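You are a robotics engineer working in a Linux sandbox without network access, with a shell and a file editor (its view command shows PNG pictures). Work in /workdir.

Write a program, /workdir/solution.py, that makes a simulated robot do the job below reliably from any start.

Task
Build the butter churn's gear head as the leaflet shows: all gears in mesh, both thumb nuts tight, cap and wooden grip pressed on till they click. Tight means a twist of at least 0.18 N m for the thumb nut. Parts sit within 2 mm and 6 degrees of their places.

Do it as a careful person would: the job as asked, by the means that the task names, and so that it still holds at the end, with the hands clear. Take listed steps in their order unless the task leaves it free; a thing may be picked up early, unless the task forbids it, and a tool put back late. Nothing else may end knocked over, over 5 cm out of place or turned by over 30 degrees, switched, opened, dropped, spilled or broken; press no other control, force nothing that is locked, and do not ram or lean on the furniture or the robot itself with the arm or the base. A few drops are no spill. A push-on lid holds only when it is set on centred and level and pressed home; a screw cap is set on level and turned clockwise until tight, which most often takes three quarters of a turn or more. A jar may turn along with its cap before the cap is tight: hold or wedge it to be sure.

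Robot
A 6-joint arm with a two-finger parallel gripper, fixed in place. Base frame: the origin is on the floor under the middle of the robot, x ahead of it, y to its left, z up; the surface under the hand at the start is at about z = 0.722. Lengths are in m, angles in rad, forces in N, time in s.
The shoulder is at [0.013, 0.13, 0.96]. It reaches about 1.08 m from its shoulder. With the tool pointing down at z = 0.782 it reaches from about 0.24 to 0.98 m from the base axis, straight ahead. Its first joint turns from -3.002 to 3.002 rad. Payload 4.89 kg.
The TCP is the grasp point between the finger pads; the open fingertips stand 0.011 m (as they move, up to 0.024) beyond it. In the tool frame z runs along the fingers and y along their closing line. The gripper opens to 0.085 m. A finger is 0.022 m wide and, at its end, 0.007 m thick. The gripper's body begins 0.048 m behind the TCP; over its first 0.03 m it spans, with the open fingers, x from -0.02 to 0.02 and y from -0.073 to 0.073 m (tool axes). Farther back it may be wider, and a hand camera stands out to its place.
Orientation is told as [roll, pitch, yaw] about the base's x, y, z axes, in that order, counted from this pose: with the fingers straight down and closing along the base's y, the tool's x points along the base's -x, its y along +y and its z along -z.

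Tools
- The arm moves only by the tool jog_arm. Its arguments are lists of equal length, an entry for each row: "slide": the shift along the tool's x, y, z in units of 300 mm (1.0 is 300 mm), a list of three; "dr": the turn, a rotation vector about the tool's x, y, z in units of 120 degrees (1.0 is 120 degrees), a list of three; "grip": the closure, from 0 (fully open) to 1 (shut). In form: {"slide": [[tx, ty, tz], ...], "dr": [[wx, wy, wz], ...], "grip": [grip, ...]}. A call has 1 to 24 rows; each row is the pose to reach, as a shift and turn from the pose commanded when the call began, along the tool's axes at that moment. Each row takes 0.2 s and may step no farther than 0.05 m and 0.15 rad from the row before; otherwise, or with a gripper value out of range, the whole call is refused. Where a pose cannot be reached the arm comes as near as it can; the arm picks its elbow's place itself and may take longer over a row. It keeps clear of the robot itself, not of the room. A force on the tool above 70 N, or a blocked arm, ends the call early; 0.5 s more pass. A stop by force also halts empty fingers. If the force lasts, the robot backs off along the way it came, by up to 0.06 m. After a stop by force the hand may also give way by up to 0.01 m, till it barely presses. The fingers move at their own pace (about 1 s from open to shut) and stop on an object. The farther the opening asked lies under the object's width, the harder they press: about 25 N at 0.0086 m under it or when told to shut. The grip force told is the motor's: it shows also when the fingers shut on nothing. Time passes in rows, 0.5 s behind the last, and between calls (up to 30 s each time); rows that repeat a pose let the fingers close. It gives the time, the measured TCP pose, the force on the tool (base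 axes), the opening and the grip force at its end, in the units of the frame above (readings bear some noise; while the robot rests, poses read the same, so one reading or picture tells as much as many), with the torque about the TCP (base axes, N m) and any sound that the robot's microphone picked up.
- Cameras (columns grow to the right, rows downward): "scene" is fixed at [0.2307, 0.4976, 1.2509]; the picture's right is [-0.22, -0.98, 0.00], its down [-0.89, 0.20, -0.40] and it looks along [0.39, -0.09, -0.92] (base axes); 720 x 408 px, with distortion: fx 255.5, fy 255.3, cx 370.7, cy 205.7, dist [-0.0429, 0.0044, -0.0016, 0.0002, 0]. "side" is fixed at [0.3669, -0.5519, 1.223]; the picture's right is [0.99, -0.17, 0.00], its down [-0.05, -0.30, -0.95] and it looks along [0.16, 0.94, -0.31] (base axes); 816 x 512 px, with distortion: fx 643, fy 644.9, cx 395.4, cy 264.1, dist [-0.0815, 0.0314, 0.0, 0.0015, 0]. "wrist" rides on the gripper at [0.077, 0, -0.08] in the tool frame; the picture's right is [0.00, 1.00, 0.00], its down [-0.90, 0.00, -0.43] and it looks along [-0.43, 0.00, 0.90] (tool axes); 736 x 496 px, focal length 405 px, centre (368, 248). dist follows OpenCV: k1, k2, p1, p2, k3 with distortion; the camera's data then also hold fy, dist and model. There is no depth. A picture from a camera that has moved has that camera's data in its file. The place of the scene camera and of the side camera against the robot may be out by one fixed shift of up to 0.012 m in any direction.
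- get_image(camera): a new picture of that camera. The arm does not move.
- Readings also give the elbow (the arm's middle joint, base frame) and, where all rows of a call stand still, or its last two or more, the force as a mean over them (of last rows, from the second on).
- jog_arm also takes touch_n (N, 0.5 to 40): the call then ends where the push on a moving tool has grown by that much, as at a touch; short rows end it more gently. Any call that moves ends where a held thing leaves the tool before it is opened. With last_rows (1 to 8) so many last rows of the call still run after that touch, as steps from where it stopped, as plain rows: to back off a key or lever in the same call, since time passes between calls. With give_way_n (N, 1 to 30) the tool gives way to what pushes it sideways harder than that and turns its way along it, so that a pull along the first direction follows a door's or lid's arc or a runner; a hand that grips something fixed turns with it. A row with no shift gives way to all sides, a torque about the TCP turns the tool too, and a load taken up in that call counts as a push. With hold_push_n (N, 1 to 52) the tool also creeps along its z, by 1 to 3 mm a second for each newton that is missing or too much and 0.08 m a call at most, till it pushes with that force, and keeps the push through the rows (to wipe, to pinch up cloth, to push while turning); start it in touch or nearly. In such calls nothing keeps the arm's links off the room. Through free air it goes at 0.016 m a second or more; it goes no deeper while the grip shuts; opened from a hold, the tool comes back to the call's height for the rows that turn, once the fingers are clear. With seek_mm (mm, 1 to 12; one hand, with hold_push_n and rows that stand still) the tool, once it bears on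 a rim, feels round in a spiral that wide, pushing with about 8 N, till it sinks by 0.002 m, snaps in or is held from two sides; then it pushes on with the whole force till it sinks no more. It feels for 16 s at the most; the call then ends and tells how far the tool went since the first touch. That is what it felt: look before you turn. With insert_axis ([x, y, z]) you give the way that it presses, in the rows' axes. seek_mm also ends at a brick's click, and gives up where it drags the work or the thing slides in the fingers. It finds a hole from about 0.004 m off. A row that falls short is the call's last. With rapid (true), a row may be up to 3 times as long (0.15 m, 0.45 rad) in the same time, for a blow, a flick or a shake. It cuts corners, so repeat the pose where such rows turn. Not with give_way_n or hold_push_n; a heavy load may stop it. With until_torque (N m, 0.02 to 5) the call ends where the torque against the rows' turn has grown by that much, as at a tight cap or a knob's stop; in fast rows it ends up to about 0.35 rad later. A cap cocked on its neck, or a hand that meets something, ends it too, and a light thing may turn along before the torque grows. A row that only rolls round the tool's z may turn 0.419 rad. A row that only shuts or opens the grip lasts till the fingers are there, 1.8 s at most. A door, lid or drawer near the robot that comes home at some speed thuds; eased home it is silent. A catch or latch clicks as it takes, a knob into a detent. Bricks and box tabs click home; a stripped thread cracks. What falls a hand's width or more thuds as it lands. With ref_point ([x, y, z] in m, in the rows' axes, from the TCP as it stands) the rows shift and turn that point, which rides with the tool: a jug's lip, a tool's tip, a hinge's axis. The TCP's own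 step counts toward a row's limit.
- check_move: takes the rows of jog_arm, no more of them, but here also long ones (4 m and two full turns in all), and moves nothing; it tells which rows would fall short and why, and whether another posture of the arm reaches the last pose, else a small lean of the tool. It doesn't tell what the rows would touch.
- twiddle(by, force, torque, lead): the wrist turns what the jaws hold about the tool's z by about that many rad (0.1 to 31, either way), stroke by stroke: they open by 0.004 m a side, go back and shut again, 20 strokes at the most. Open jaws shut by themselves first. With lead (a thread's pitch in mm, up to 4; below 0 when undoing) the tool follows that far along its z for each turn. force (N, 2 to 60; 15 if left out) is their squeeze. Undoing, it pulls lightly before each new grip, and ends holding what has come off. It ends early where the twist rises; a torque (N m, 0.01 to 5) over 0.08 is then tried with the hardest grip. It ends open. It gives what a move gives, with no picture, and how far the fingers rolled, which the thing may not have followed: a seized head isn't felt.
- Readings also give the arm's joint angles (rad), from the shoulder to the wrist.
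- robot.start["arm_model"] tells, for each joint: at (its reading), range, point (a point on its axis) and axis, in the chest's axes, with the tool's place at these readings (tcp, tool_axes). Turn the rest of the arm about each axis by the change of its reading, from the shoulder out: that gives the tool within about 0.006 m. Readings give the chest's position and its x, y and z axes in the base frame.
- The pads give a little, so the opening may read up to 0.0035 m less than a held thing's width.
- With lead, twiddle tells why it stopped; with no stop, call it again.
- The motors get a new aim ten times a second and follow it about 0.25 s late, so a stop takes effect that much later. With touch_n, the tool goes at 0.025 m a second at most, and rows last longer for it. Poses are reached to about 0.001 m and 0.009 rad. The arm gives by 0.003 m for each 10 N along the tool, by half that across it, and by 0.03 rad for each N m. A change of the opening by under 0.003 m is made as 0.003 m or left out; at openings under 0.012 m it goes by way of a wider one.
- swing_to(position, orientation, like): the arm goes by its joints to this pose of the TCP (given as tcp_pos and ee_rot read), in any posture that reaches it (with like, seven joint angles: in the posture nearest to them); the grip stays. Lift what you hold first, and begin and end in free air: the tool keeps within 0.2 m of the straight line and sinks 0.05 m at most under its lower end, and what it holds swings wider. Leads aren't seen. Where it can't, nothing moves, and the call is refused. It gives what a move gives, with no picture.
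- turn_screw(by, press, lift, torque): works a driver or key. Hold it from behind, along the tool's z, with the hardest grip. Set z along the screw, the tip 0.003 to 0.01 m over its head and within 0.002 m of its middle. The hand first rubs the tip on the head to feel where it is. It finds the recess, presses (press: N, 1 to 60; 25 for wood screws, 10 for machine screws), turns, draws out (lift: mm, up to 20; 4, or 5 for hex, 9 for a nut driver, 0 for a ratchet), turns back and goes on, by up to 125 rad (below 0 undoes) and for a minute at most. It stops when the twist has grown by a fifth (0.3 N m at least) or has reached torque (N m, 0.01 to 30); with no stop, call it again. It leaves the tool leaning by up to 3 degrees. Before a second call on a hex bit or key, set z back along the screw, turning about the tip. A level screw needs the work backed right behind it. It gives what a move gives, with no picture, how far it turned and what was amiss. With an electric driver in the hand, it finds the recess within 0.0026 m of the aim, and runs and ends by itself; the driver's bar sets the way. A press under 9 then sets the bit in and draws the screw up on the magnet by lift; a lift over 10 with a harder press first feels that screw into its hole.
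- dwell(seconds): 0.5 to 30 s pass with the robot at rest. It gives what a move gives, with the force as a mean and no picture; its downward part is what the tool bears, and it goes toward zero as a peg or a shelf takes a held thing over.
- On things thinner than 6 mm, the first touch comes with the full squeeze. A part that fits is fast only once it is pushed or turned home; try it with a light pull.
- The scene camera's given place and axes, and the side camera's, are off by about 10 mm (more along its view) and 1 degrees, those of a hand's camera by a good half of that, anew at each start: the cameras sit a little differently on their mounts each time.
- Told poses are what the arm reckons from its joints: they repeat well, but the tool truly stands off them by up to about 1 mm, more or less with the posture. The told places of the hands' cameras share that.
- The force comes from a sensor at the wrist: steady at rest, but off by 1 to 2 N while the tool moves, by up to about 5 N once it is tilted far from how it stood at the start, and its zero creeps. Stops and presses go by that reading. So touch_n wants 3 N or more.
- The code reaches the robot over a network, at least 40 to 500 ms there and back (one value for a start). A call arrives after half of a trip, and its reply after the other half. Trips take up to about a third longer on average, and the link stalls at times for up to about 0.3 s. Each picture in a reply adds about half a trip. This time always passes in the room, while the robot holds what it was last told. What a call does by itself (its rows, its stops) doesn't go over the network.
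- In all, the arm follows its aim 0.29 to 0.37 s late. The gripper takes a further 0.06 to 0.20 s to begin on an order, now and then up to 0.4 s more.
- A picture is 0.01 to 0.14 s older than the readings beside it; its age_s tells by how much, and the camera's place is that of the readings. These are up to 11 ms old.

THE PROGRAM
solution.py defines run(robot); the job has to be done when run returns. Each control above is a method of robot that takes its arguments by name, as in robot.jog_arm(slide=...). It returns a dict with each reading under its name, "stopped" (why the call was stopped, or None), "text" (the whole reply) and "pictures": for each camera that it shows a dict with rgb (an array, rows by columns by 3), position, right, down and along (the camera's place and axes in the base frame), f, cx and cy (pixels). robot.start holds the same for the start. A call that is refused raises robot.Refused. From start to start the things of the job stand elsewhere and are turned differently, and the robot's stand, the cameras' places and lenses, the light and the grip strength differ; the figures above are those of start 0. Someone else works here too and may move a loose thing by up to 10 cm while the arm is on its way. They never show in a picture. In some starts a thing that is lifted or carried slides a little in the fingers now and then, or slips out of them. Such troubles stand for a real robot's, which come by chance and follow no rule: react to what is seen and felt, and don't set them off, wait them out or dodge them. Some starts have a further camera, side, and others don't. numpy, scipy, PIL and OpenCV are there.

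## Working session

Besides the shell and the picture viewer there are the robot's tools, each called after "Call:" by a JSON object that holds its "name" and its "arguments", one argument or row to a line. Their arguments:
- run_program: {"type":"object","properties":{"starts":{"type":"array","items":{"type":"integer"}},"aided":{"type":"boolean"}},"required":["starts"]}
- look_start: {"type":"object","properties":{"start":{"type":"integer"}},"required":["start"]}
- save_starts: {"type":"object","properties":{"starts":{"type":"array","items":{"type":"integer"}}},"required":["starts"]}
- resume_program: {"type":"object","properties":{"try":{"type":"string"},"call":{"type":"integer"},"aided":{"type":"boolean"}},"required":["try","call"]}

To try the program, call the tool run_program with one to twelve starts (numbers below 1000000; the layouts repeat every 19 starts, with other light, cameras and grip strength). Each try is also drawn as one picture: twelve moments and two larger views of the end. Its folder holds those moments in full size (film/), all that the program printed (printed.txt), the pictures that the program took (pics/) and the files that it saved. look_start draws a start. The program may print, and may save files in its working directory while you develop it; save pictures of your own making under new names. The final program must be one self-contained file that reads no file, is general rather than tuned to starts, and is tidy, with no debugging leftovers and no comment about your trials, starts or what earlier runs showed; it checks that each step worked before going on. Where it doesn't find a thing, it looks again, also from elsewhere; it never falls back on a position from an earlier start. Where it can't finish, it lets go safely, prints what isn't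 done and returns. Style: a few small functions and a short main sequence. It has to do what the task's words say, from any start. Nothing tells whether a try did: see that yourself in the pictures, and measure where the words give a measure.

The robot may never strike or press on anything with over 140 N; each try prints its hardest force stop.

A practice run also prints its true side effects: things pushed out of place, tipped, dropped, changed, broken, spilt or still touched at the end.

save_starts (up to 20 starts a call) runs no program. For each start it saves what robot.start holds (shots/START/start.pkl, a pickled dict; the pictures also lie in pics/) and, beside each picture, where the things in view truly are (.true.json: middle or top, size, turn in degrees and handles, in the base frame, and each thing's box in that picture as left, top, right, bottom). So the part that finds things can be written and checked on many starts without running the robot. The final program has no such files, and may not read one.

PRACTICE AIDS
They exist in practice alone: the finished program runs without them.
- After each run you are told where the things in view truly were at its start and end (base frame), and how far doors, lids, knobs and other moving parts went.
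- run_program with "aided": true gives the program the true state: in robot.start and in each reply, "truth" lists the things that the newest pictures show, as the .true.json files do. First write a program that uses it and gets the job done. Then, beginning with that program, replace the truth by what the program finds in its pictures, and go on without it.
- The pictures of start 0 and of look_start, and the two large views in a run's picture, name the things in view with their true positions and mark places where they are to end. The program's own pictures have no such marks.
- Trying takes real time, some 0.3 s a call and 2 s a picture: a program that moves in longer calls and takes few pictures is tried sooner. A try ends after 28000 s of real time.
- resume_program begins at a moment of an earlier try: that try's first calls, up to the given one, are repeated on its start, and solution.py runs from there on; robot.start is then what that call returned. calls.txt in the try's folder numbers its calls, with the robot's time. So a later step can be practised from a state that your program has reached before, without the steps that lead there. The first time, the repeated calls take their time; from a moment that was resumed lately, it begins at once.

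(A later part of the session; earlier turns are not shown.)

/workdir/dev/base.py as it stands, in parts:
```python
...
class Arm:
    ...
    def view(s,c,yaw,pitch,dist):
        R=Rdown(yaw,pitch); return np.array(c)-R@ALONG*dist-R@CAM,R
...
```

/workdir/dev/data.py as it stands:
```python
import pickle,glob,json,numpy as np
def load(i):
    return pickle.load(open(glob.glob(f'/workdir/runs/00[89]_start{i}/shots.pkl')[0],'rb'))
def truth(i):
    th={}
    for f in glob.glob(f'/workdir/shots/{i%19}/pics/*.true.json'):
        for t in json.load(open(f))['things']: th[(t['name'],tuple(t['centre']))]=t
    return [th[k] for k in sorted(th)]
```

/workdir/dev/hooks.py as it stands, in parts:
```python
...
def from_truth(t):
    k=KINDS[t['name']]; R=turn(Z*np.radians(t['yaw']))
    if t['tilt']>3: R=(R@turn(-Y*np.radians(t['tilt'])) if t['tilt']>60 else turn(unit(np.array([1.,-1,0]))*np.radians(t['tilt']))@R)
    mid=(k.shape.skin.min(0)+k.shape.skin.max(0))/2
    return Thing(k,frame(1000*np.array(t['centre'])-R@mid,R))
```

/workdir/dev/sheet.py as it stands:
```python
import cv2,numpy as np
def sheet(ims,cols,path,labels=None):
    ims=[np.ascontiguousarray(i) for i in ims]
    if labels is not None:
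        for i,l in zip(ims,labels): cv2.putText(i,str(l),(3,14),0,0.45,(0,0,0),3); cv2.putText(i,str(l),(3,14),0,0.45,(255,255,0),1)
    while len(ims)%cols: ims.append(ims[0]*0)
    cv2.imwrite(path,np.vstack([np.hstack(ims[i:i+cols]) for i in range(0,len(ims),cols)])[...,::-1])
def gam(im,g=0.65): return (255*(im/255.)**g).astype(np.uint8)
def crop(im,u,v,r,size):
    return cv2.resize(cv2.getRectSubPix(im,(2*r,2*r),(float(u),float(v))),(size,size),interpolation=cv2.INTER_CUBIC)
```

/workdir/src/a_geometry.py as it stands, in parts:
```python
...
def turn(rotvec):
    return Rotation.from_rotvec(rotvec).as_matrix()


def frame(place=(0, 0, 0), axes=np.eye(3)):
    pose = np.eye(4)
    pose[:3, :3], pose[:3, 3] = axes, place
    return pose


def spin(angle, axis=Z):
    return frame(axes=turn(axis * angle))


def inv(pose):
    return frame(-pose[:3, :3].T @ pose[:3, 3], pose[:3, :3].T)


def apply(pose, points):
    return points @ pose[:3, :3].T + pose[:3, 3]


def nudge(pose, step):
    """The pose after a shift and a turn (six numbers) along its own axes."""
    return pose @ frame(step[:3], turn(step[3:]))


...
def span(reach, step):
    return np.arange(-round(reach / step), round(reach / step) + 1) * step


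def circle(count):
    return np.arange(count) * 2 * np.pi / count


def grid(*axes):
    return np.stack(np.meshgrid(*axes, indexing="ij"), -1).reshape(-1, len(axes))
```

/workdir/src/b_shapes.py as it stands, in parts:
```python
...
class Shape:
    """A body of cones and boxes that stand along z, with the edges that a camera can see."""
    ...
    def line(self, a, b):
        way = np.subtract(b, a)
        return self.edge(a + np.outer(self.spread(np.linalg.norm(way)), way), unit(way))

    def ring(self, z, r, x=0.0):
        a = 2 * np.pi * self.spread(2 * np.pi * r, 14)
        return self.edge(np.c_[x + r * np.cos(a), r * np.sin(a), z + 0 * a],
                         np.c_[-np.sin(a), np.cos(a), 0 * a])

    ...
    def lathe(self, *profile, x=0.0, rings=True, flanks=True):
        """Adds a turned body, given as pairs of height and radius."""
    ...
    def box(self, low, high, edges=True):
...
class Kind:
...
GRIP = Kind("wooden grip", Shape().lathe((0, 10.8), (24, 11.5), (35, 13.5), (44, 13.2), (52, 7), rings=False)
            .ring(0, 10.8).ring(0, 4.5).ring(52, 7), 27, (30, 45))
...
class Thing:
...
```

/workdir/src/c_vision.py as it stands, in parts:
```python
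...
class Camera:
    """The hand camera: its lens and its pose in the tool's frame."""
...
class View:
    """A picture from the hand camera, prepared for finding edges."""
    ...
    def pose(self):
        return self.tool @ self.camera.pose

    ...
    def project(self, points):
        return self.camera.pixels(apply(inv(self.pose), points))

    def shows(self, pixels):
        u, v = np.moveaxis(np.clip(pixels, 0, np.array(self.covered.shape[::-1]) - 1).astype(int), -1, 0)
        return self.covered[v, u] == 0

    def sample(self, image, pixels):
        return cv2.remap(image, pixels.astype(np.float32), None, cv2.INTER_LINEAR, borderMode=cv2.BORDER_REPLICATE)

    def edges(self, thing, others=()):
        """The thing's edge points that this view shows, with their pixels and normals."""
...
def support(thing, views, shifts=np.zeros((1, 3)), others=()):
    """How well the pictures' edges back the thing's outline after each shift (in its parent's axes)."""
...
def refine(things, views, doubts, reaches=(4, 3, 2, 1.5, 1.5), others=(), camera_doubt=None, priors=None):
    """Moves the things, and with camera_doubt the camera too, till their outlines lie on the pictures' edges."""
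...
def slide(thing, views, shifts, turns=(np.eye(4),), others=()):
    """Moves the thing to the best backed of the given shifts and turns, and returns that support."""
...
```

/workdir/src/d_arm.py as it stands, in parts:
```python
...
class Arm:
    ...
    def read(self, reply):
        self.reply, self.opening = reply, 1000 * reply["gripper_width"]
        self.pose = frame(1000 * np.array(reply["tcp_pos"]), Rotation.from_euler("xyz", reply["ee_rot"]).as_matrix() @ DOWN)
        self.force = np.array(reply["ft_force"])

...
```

View /workdir/pics/t.png

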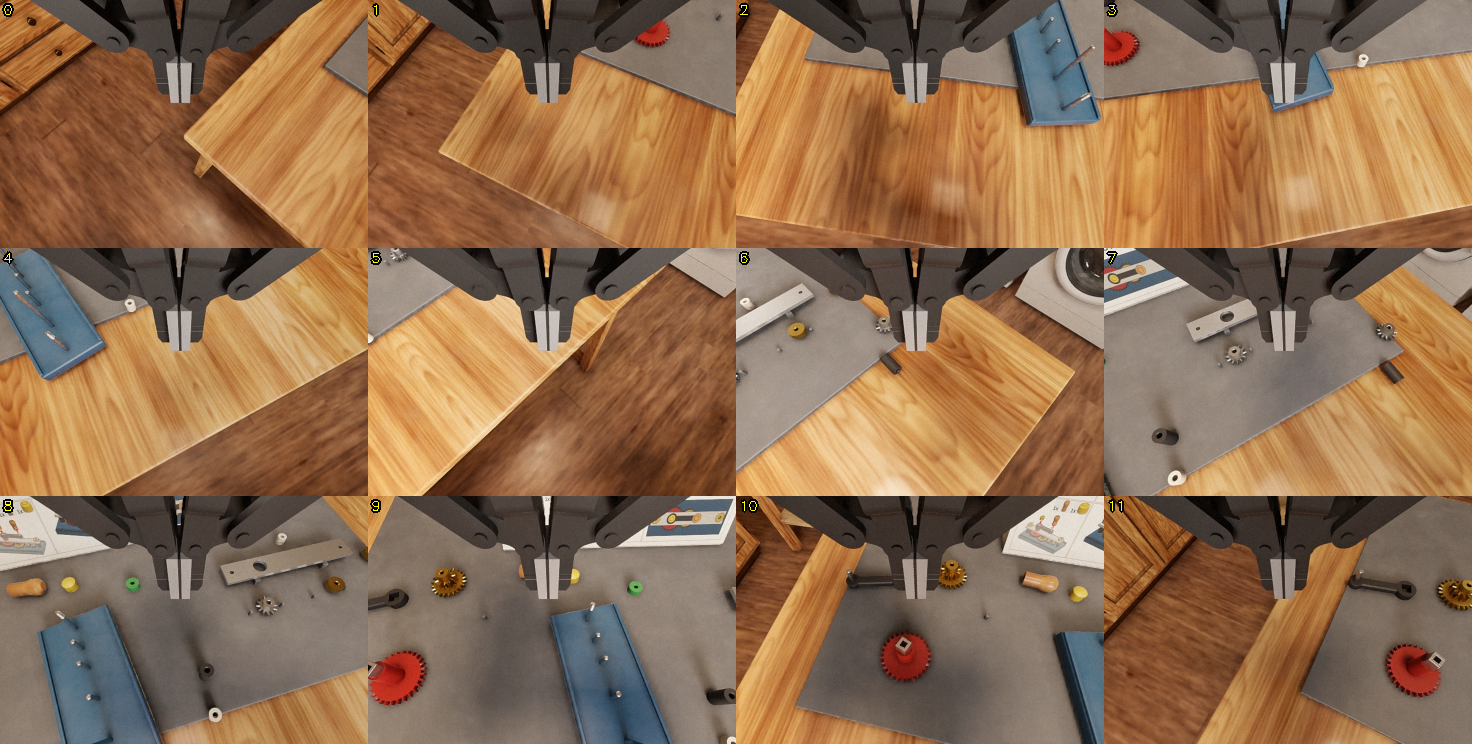

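View /workdir/pics/u.png

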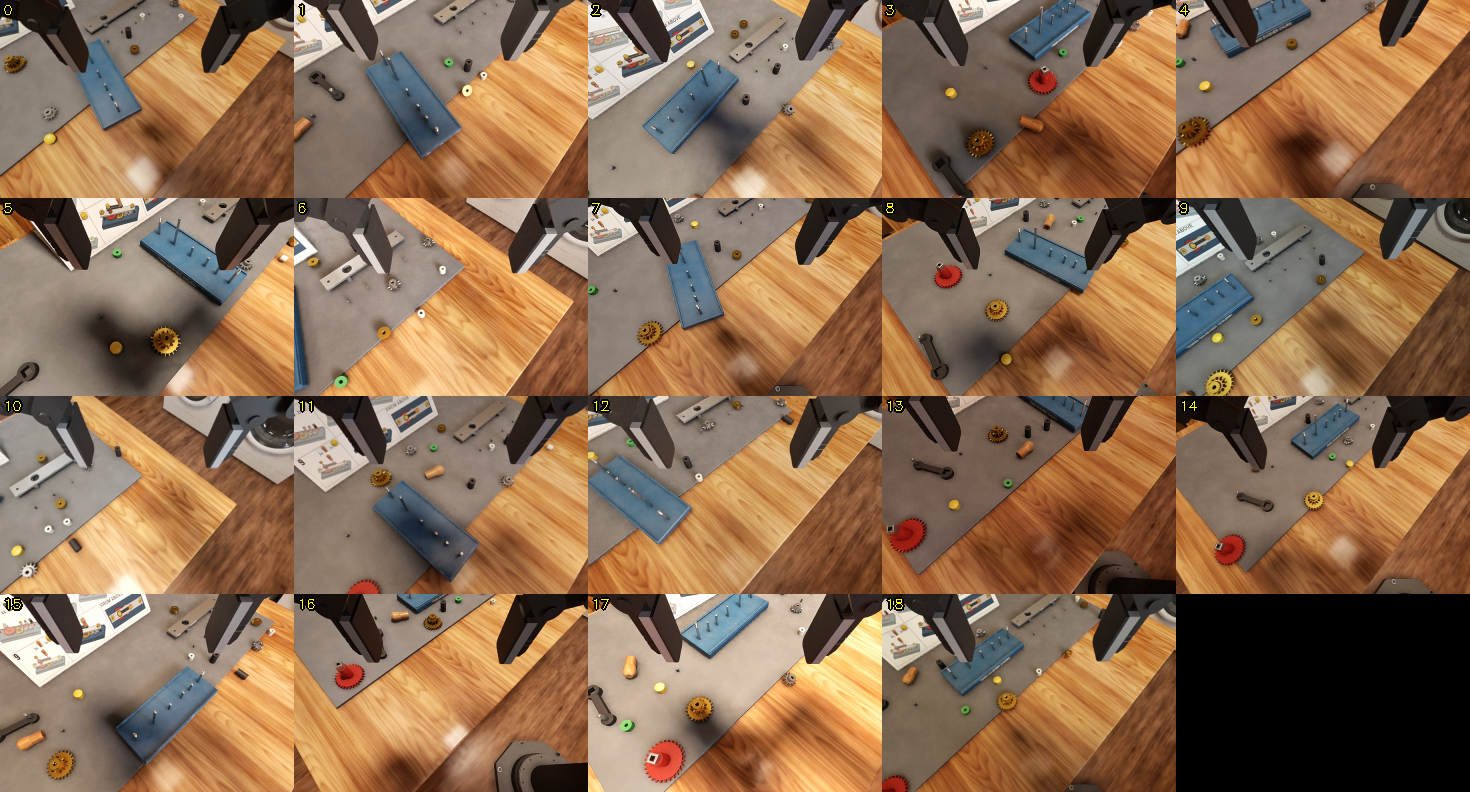

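```bash
cd /workdir && cat > dev/lib.py <<'E'
"""all src + hooks as a module"""
import glob
exec(compile(''.join(open(f).read() for f in sorted(glob.glob('/workdir/src/[a-z]_*.py')))+open('/workdir/dev/hooks.py').read(),'/workdir/lib_all.py','exec'))
open('/workdir/lib_all.py','w').write(''.join(open(f).read() for f in sorted(glob.glob('/workdir/src/[a-z]_*.py')))+open('/workdir/dev/hooks.py').read())
from sheet import *
def draw(view,things,im=None,k=1,col=(0,255,0),others=()):
    im=cv2.resize(gam(view.rgb,.8),None,fx=k,fy=k,interpolation=cv2.INTER_CUBIC) if im is None else im
    for t in things:
        for p in view.edges(t,others)[1]:
            u,v=np.round((p+.5)*k-.5).astype(int); im[v,u]=col
    return im
E
cat > dev/b1.py <<'E'
from lib import *
from data import load,truth
import pickle
def old_views(i):
    L=load(i); V=[]; cam=None
    for s in L:
        tool=frame(1000*s['tcp'],s['R'])
        cam=cam or Camera(s,tool)
        V.append(View(s['rgb'],cam,tool,1000*s['width']))
    return V
def mosaic(views,pose,xs,ys,fn):
    P=apply(pose,grid(xs,ys,[0.])).reshape(len(xs),len(ys),3); tot=0; cnt=0
    for v in views:
        px=v.project(P); m=v.shows(px)[...,None]; tot=tot+v.sample(fn(v),px).reshape(len(xs),len(ys),-1)*m; cnt=cnt+m
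    return tot/np.maximum(cnt,1),cnt
if __name__=='__main__':
    ims=[]; out={}
    for i in range(19):
        V=old_views(i)[:13]; xs=np.arange(-100,1400,5.); ys=np.arange(-200,1300,5.)
        def wood(v):
            r,g,b=np.moveaxis(v.rgb.astype(np.float32)+4,2,0); return np.clip((np.log(r/b)-.6)/.15,-1,1)
        M,c=mosaic(V,frame(Z*727),xs,ys,wood); M=M[...,0].astype(np.float32)
        best=[]
        for a in np.radians(np.arange(-90,90,1.5)):
            g=grid(span(560,5),span(560,5),[0])@turn(Z*a); d=np.maximum(abs(g[:,0])-470,abs(g[:,1])-260)
            K=(np.sign(d)*(abs(d)<25)).reshape(225,225).astype(np.float32); S=cv2.filter2D(M,-1,K,borderType=cv2.BORDER_CONSTANT)
            k=np.unravel_index(S.argmax(),S.shape); best.append((S.max()/abs(K).sum(),a,xs[k[0]],ys[k[1]]))
        q,a,x,y=max(best); B=Thing(Kind('board',Shape(8).box((-470,-260,0),(470,260,9)),0,()),frame([x,y,722],turn(Z*a)))
        refine([B],V,[[10,10,.01,1e-4,1e-4,.03]],(10,6,4,3,2))
        print(i,'%.2f'%q,np.degrees(a),x,y,B.pose[:3,3],np.degrees(np.arctan2(B.pose[1,0],B.pose[0,0])),support(B,V),'bridge',[apply(inv(B.pose),1000*np.array(t['centre'])) for t in truth(i) if t['name']=='bridge'])
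        out[i]=B.pose
        M,c=mosaic(V,B.pose@frame(Z*12),span(520,1.5),span(330,1.5),lambda v:v.rgb.astype(np.float32)); ims.append(gam(M.transpose(1,0,2)[::-1]))
    sheet(ims[:6],2,'/workdir/pics/t.png',range(6)); pickle.dump(out,open('/workdir/dev/boards.pkl','wb'))
    P=np.array([apply(inv(out[i]),1000*np.array(t['centre'])) for i in range(19) for t in truth(i)]); print(P.min(0),P.max(0),np.percentile(P,[2,10,90,98],axis=0))
E
./py dev/b1.py
```

```text
0 0.50 -45.0 700.0 630.0 [702.46 629.29 722.  ] -45.14362021579418 [0.55] bridge [array([287.82, -57.09,  24.  ])]
1 0.46 -45.0 740.0 455.0 [740.78 455.76 722.  ] -45.04974144885038 [0.52] bridge [array([288.54, -61.65,  24.  ])]
2 0.45 -45.0 650.0 485.0 [650.4  486.03 722.  ] -44.61958346732265 [0.43] bridge [array([289.93, -66.58,  24.  ])]
3 0.58 -45.0 700.0 490.0 [700.22 489.56 722.  ] -44.67648232175209 [0.57] bridge [array([290.53, -59.47,  24.  ])]
4 0.40 -46.5 740.0 535.0 [739.28 534.59 722.  ] -46.11321144254711 [0.6] bridge [array([296.56, -73.36,  24.  ])]
5 0.57 -45.0 630.0 485.0 [631.22 484.18 722.  ] -45.23816284818564 [0.61] bridge [array([286.58, -53.54,  24.  ])]
6 0.58 -45.0 610.0 510.0 [611.74 510.4  722.  ] -45.462885746728944 [0.51] bridge [array([279.49, -51.58,  24.  ])]
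7 0.52 -45.0 695.0 500.0 [697.28 500.1  722.  ] -44.940817792032476 [0.54] bridge [array([283.37, -53.59,  24.  ])]
8 0.55 -45.0 665.0 520.0 [664.52 521.34 722.  ] -45.245449331591914 [0.38] bridge [array([288.6 , -53.12,  24.  ])]
9 0.50 -45.0 675.0 510.0 [673.65 511.85 722.  ] -44.99132740963439 [0.58] bridge [array([294.29, -61.92,  24.  ])]
10 0.52 -45.0 595.0 590.0 [596.23 591.64 722.  ] -45.30164643663505 [0.56] bridge [array([286.96, -54.97,  24.  ])]
11 0.60 -45.0 645.0 455.0 [646.5  455.02 722.  ] -45.03298823145475 [0.61] bridge [array([284.66, -53.24,  24.  ])]
12 0.46 -46.5 785.0 545.0 [785.45 543.63 722.  ] -46.047718409298135 [0.56] bridge [array([291.14, -57.67,  24.  ])]
13 0.58 -43.5 630.0 565.0 [627.27 564.77 722.  ] -44.103951711907854 [0.54] bridge [array([294.88, -69.  ,  24.  ])]
14 0.39 -42.0 775.0 535.0 [777.51 534.8  722.  ] -42.147476888633655 [0.43] bridge [array([295.34, -58.83,  24.  ])]
15 0.56 -45.0 680.0 445.0 [679.16 445.79 722.  ] -44.740313740578536 [0.64] bridge [array([290.09, -59.97,  24.  ])]
16 0.52 -45.0 695.0 645.0 [695.73 643.97 722.  ] -45.16759081034381 [0.58] bridge [array([285.29, -54.82,  24.  ])]
17 0.48 -45.0 725.0 540.0 [724.09 540.72 722.  ] -45.12407669736978 [0.62] bridge [array([288.35, -54.4 ,  24.  ])]
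18 0.55 -43.5 675.0 500.0 [675.93 500.92 722.  ] -43.77717744939875 [0.51] bridge [array([288.12, -53.43,  24.  ])]
[-458.25 -289.41    7.  ] [470.12  43.63  59.  ] [[-444.86 -275.85    8.  ]
 [-363.6  -263.44   15.  ]
 [ 391.35    8.75   38.  ]
 [ 451.61   32.46   59.  ]]
```

View /workdir/pics/t.png

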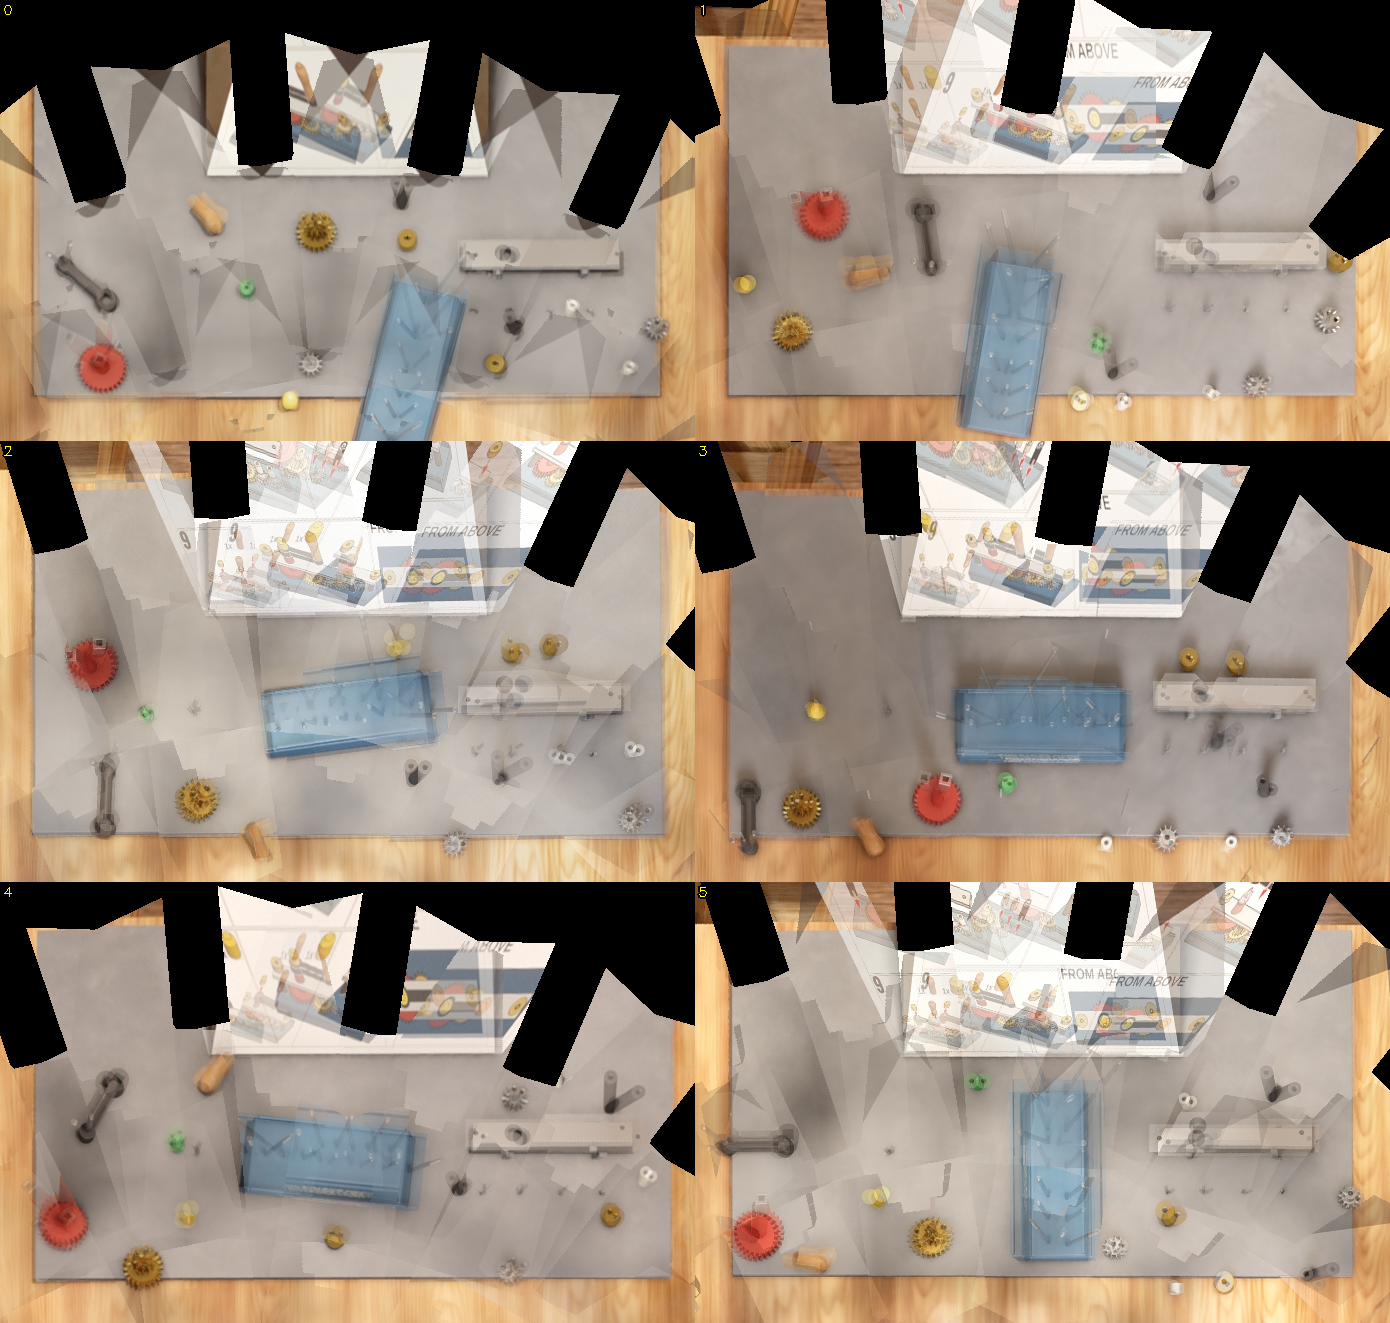

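```bash
cd /workdir
cat > dev/b2.py <<'E'
from b1 import *
B=pickle.load(open('/workdir/dev/boards.pkl','rb')); ims=[]
for i in (3,5,15):
    V=old_views(i)[:13]
    M,c=mosaic(V,B[i]@frame(Z*10),np.arange(-300,470,.5),np.arange(-170,90,.5),lambda v:v.rgb.astype(np.float32)); im=np.ascontiguousarray(gam(M.transpose(1,0,2)[::-1]))
    for x in range(-300,470,50): cv2.line(im,(2*(x+300),0),(2*(x+300),8),(255,0,0)); cv2.putText(im,str(x),(2*(x+300),20),0,.4,(255,0,0))
    for y in range(-150,90,50): cv2.line(im,(0,520-2*(y+170)),(8,520-2*(y+170)),(255,0,0)); cv2.putText(im,str(y),(10,520-2*(y+170)),0,.4,(255,0,0))
    ims.append(im)
sheet(ims,1,'/workdir/pics/t.png')
S=pickle.load(open(glob.glob('/workdir/runs/014*/shots.pkl')[0],'rb')); S2=pickle.load(open(glob.glob('/workdir/runs/013*/shots.pkl')[0],'rb'))
def mk(s):
    cam=Camera.__new__(Camera); cam.pose,cam.told,cam.focal,cam.centre=s['cam'],s['told'],404.6,np.array([368,248.])
    return View(cv2.imdecode(s['rgb'],1),cam,s['tool'],s['opening'])
V=[mk(s) for s in S[-2:]+S2[4:7]+S2[1:3]]; g=from_truth([t for t in S[-1]['truth'] if 'grip' in t['name']][0]); print(g.pose)
best=max(((slide(h:=Thing(GRIP,frame(g.middle)@spin(a)@spin(-1.5,Y)@frame(-Z*26)),V,grid(span(6,1),span(6,1),span(1,1))),a,h) for a in circle(36)),key=lambda r:r[0]); print(best[:2]); g=best[2]
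refine([g],V,[[3,3,3,.1,.1,.001]]); print(g.pose,[support(g,[v]) for v in V])
ims=[]
for v in V[:4]:
    u,w=v.project(g.middle); im=draw(v,[g],k=4); ims.append(im[max(0,int(4*w)-250):,max(0,int(4*u)-250):][:500,:500]); ims[-1]=cv2.resize(ims[-1],(500,500))
sheet(ims,2,'/workdir/pics/u.png')
E
./py dev/b2.py
```

```text
[[  0.01  -0.98  -0.21 662.39]
 [  0.07   0.21  -0.98 493.37]
 [  1.     0.     0.07 742.19]
 [  0.     0.     0.     1.  ]]
(np.float64(0.7832758879803218), np.float64(2.792526803190927))
[[ -0.06  -0.34   0.94 632.11]
 [  0.02  -0.94  -0.34 476.02]
 [  1.     0.     0.07 741.94]
 [  0.     0.     0.     1.  ]] [array([0.78]), array([0.86]), array([0.79]), array([0.79]), array([0.77]), array([0.8]), array([0.79])]
```

View /workdir/pics/u.png

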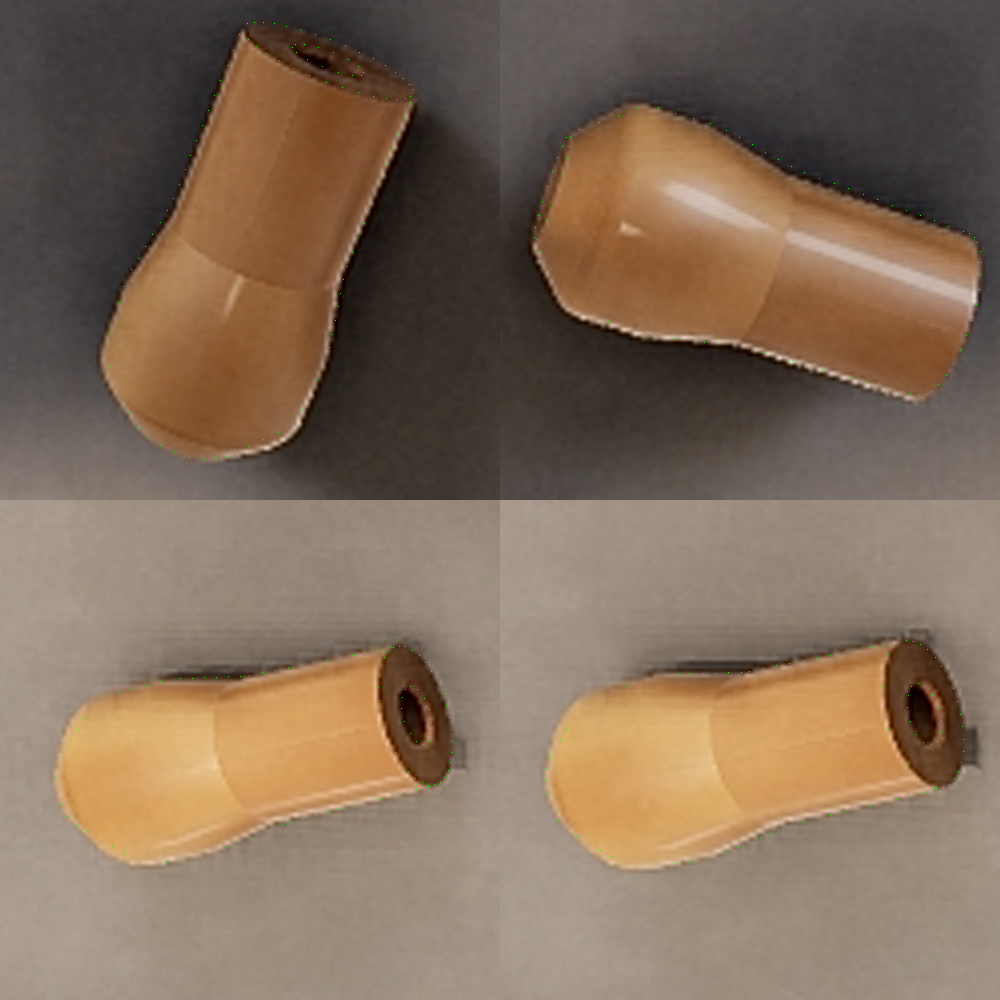

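```bash
cd /workdir && cat >> dev/b2.py <<'E'
from scipy.optimize import minimize
def mkg(p): return Kind('g',Shape(1).lathe((0,p[0]),(p[1],p[2]),(p[3],p[4]),(p[5],p[6]),(52,p[7]),rings=False).ring(0,p[0]).ring(0,p[8]).ring(52,p[7]).ring(p[1],p[2]),0,())
def f(p): return -support(Thing(mkg(p),nudge(g.pose,np.r_[p[9:12],p[12:14]*.02,0])),V)[0]
r=minimize(f,np.array([11,26,11,36,13,44,13.5,7,4.5,0,0,0,0,0]),method='Powell',options=dict(maxfev=1500,xtol=.02)); print(r.x,r.fun)
E
./py dev/b2.py
```

```text
[[  0.01  -0.98  -0.21 662.39]
 [  0.07   0.21  -0.98 493.37]
 [  1.     0.     0.07 742.19]
 [  0.     0.     0.     1.  ]]
(np.float64(0.7832758879803218), np.float64(2.792526803190927))
[[ -0.06  -0.34   0.94 632.11]
 [  0.02  -0.94  -0.34 476.02]
 [  1.     0.     0.07 741.94]
 [  0.     0.     0.     1.  ]] [array([0.78]), array([0.86]), array([0.79]), array([0.79]), array([0.77]), array([0.8]), array([0.79])]
[10.79 24.9  10.58 35.45 13.3  45.49 13.43  6.37  4.38  0.12  0.08  0.07 -0.18  0.23] -0.7435371348314253
```

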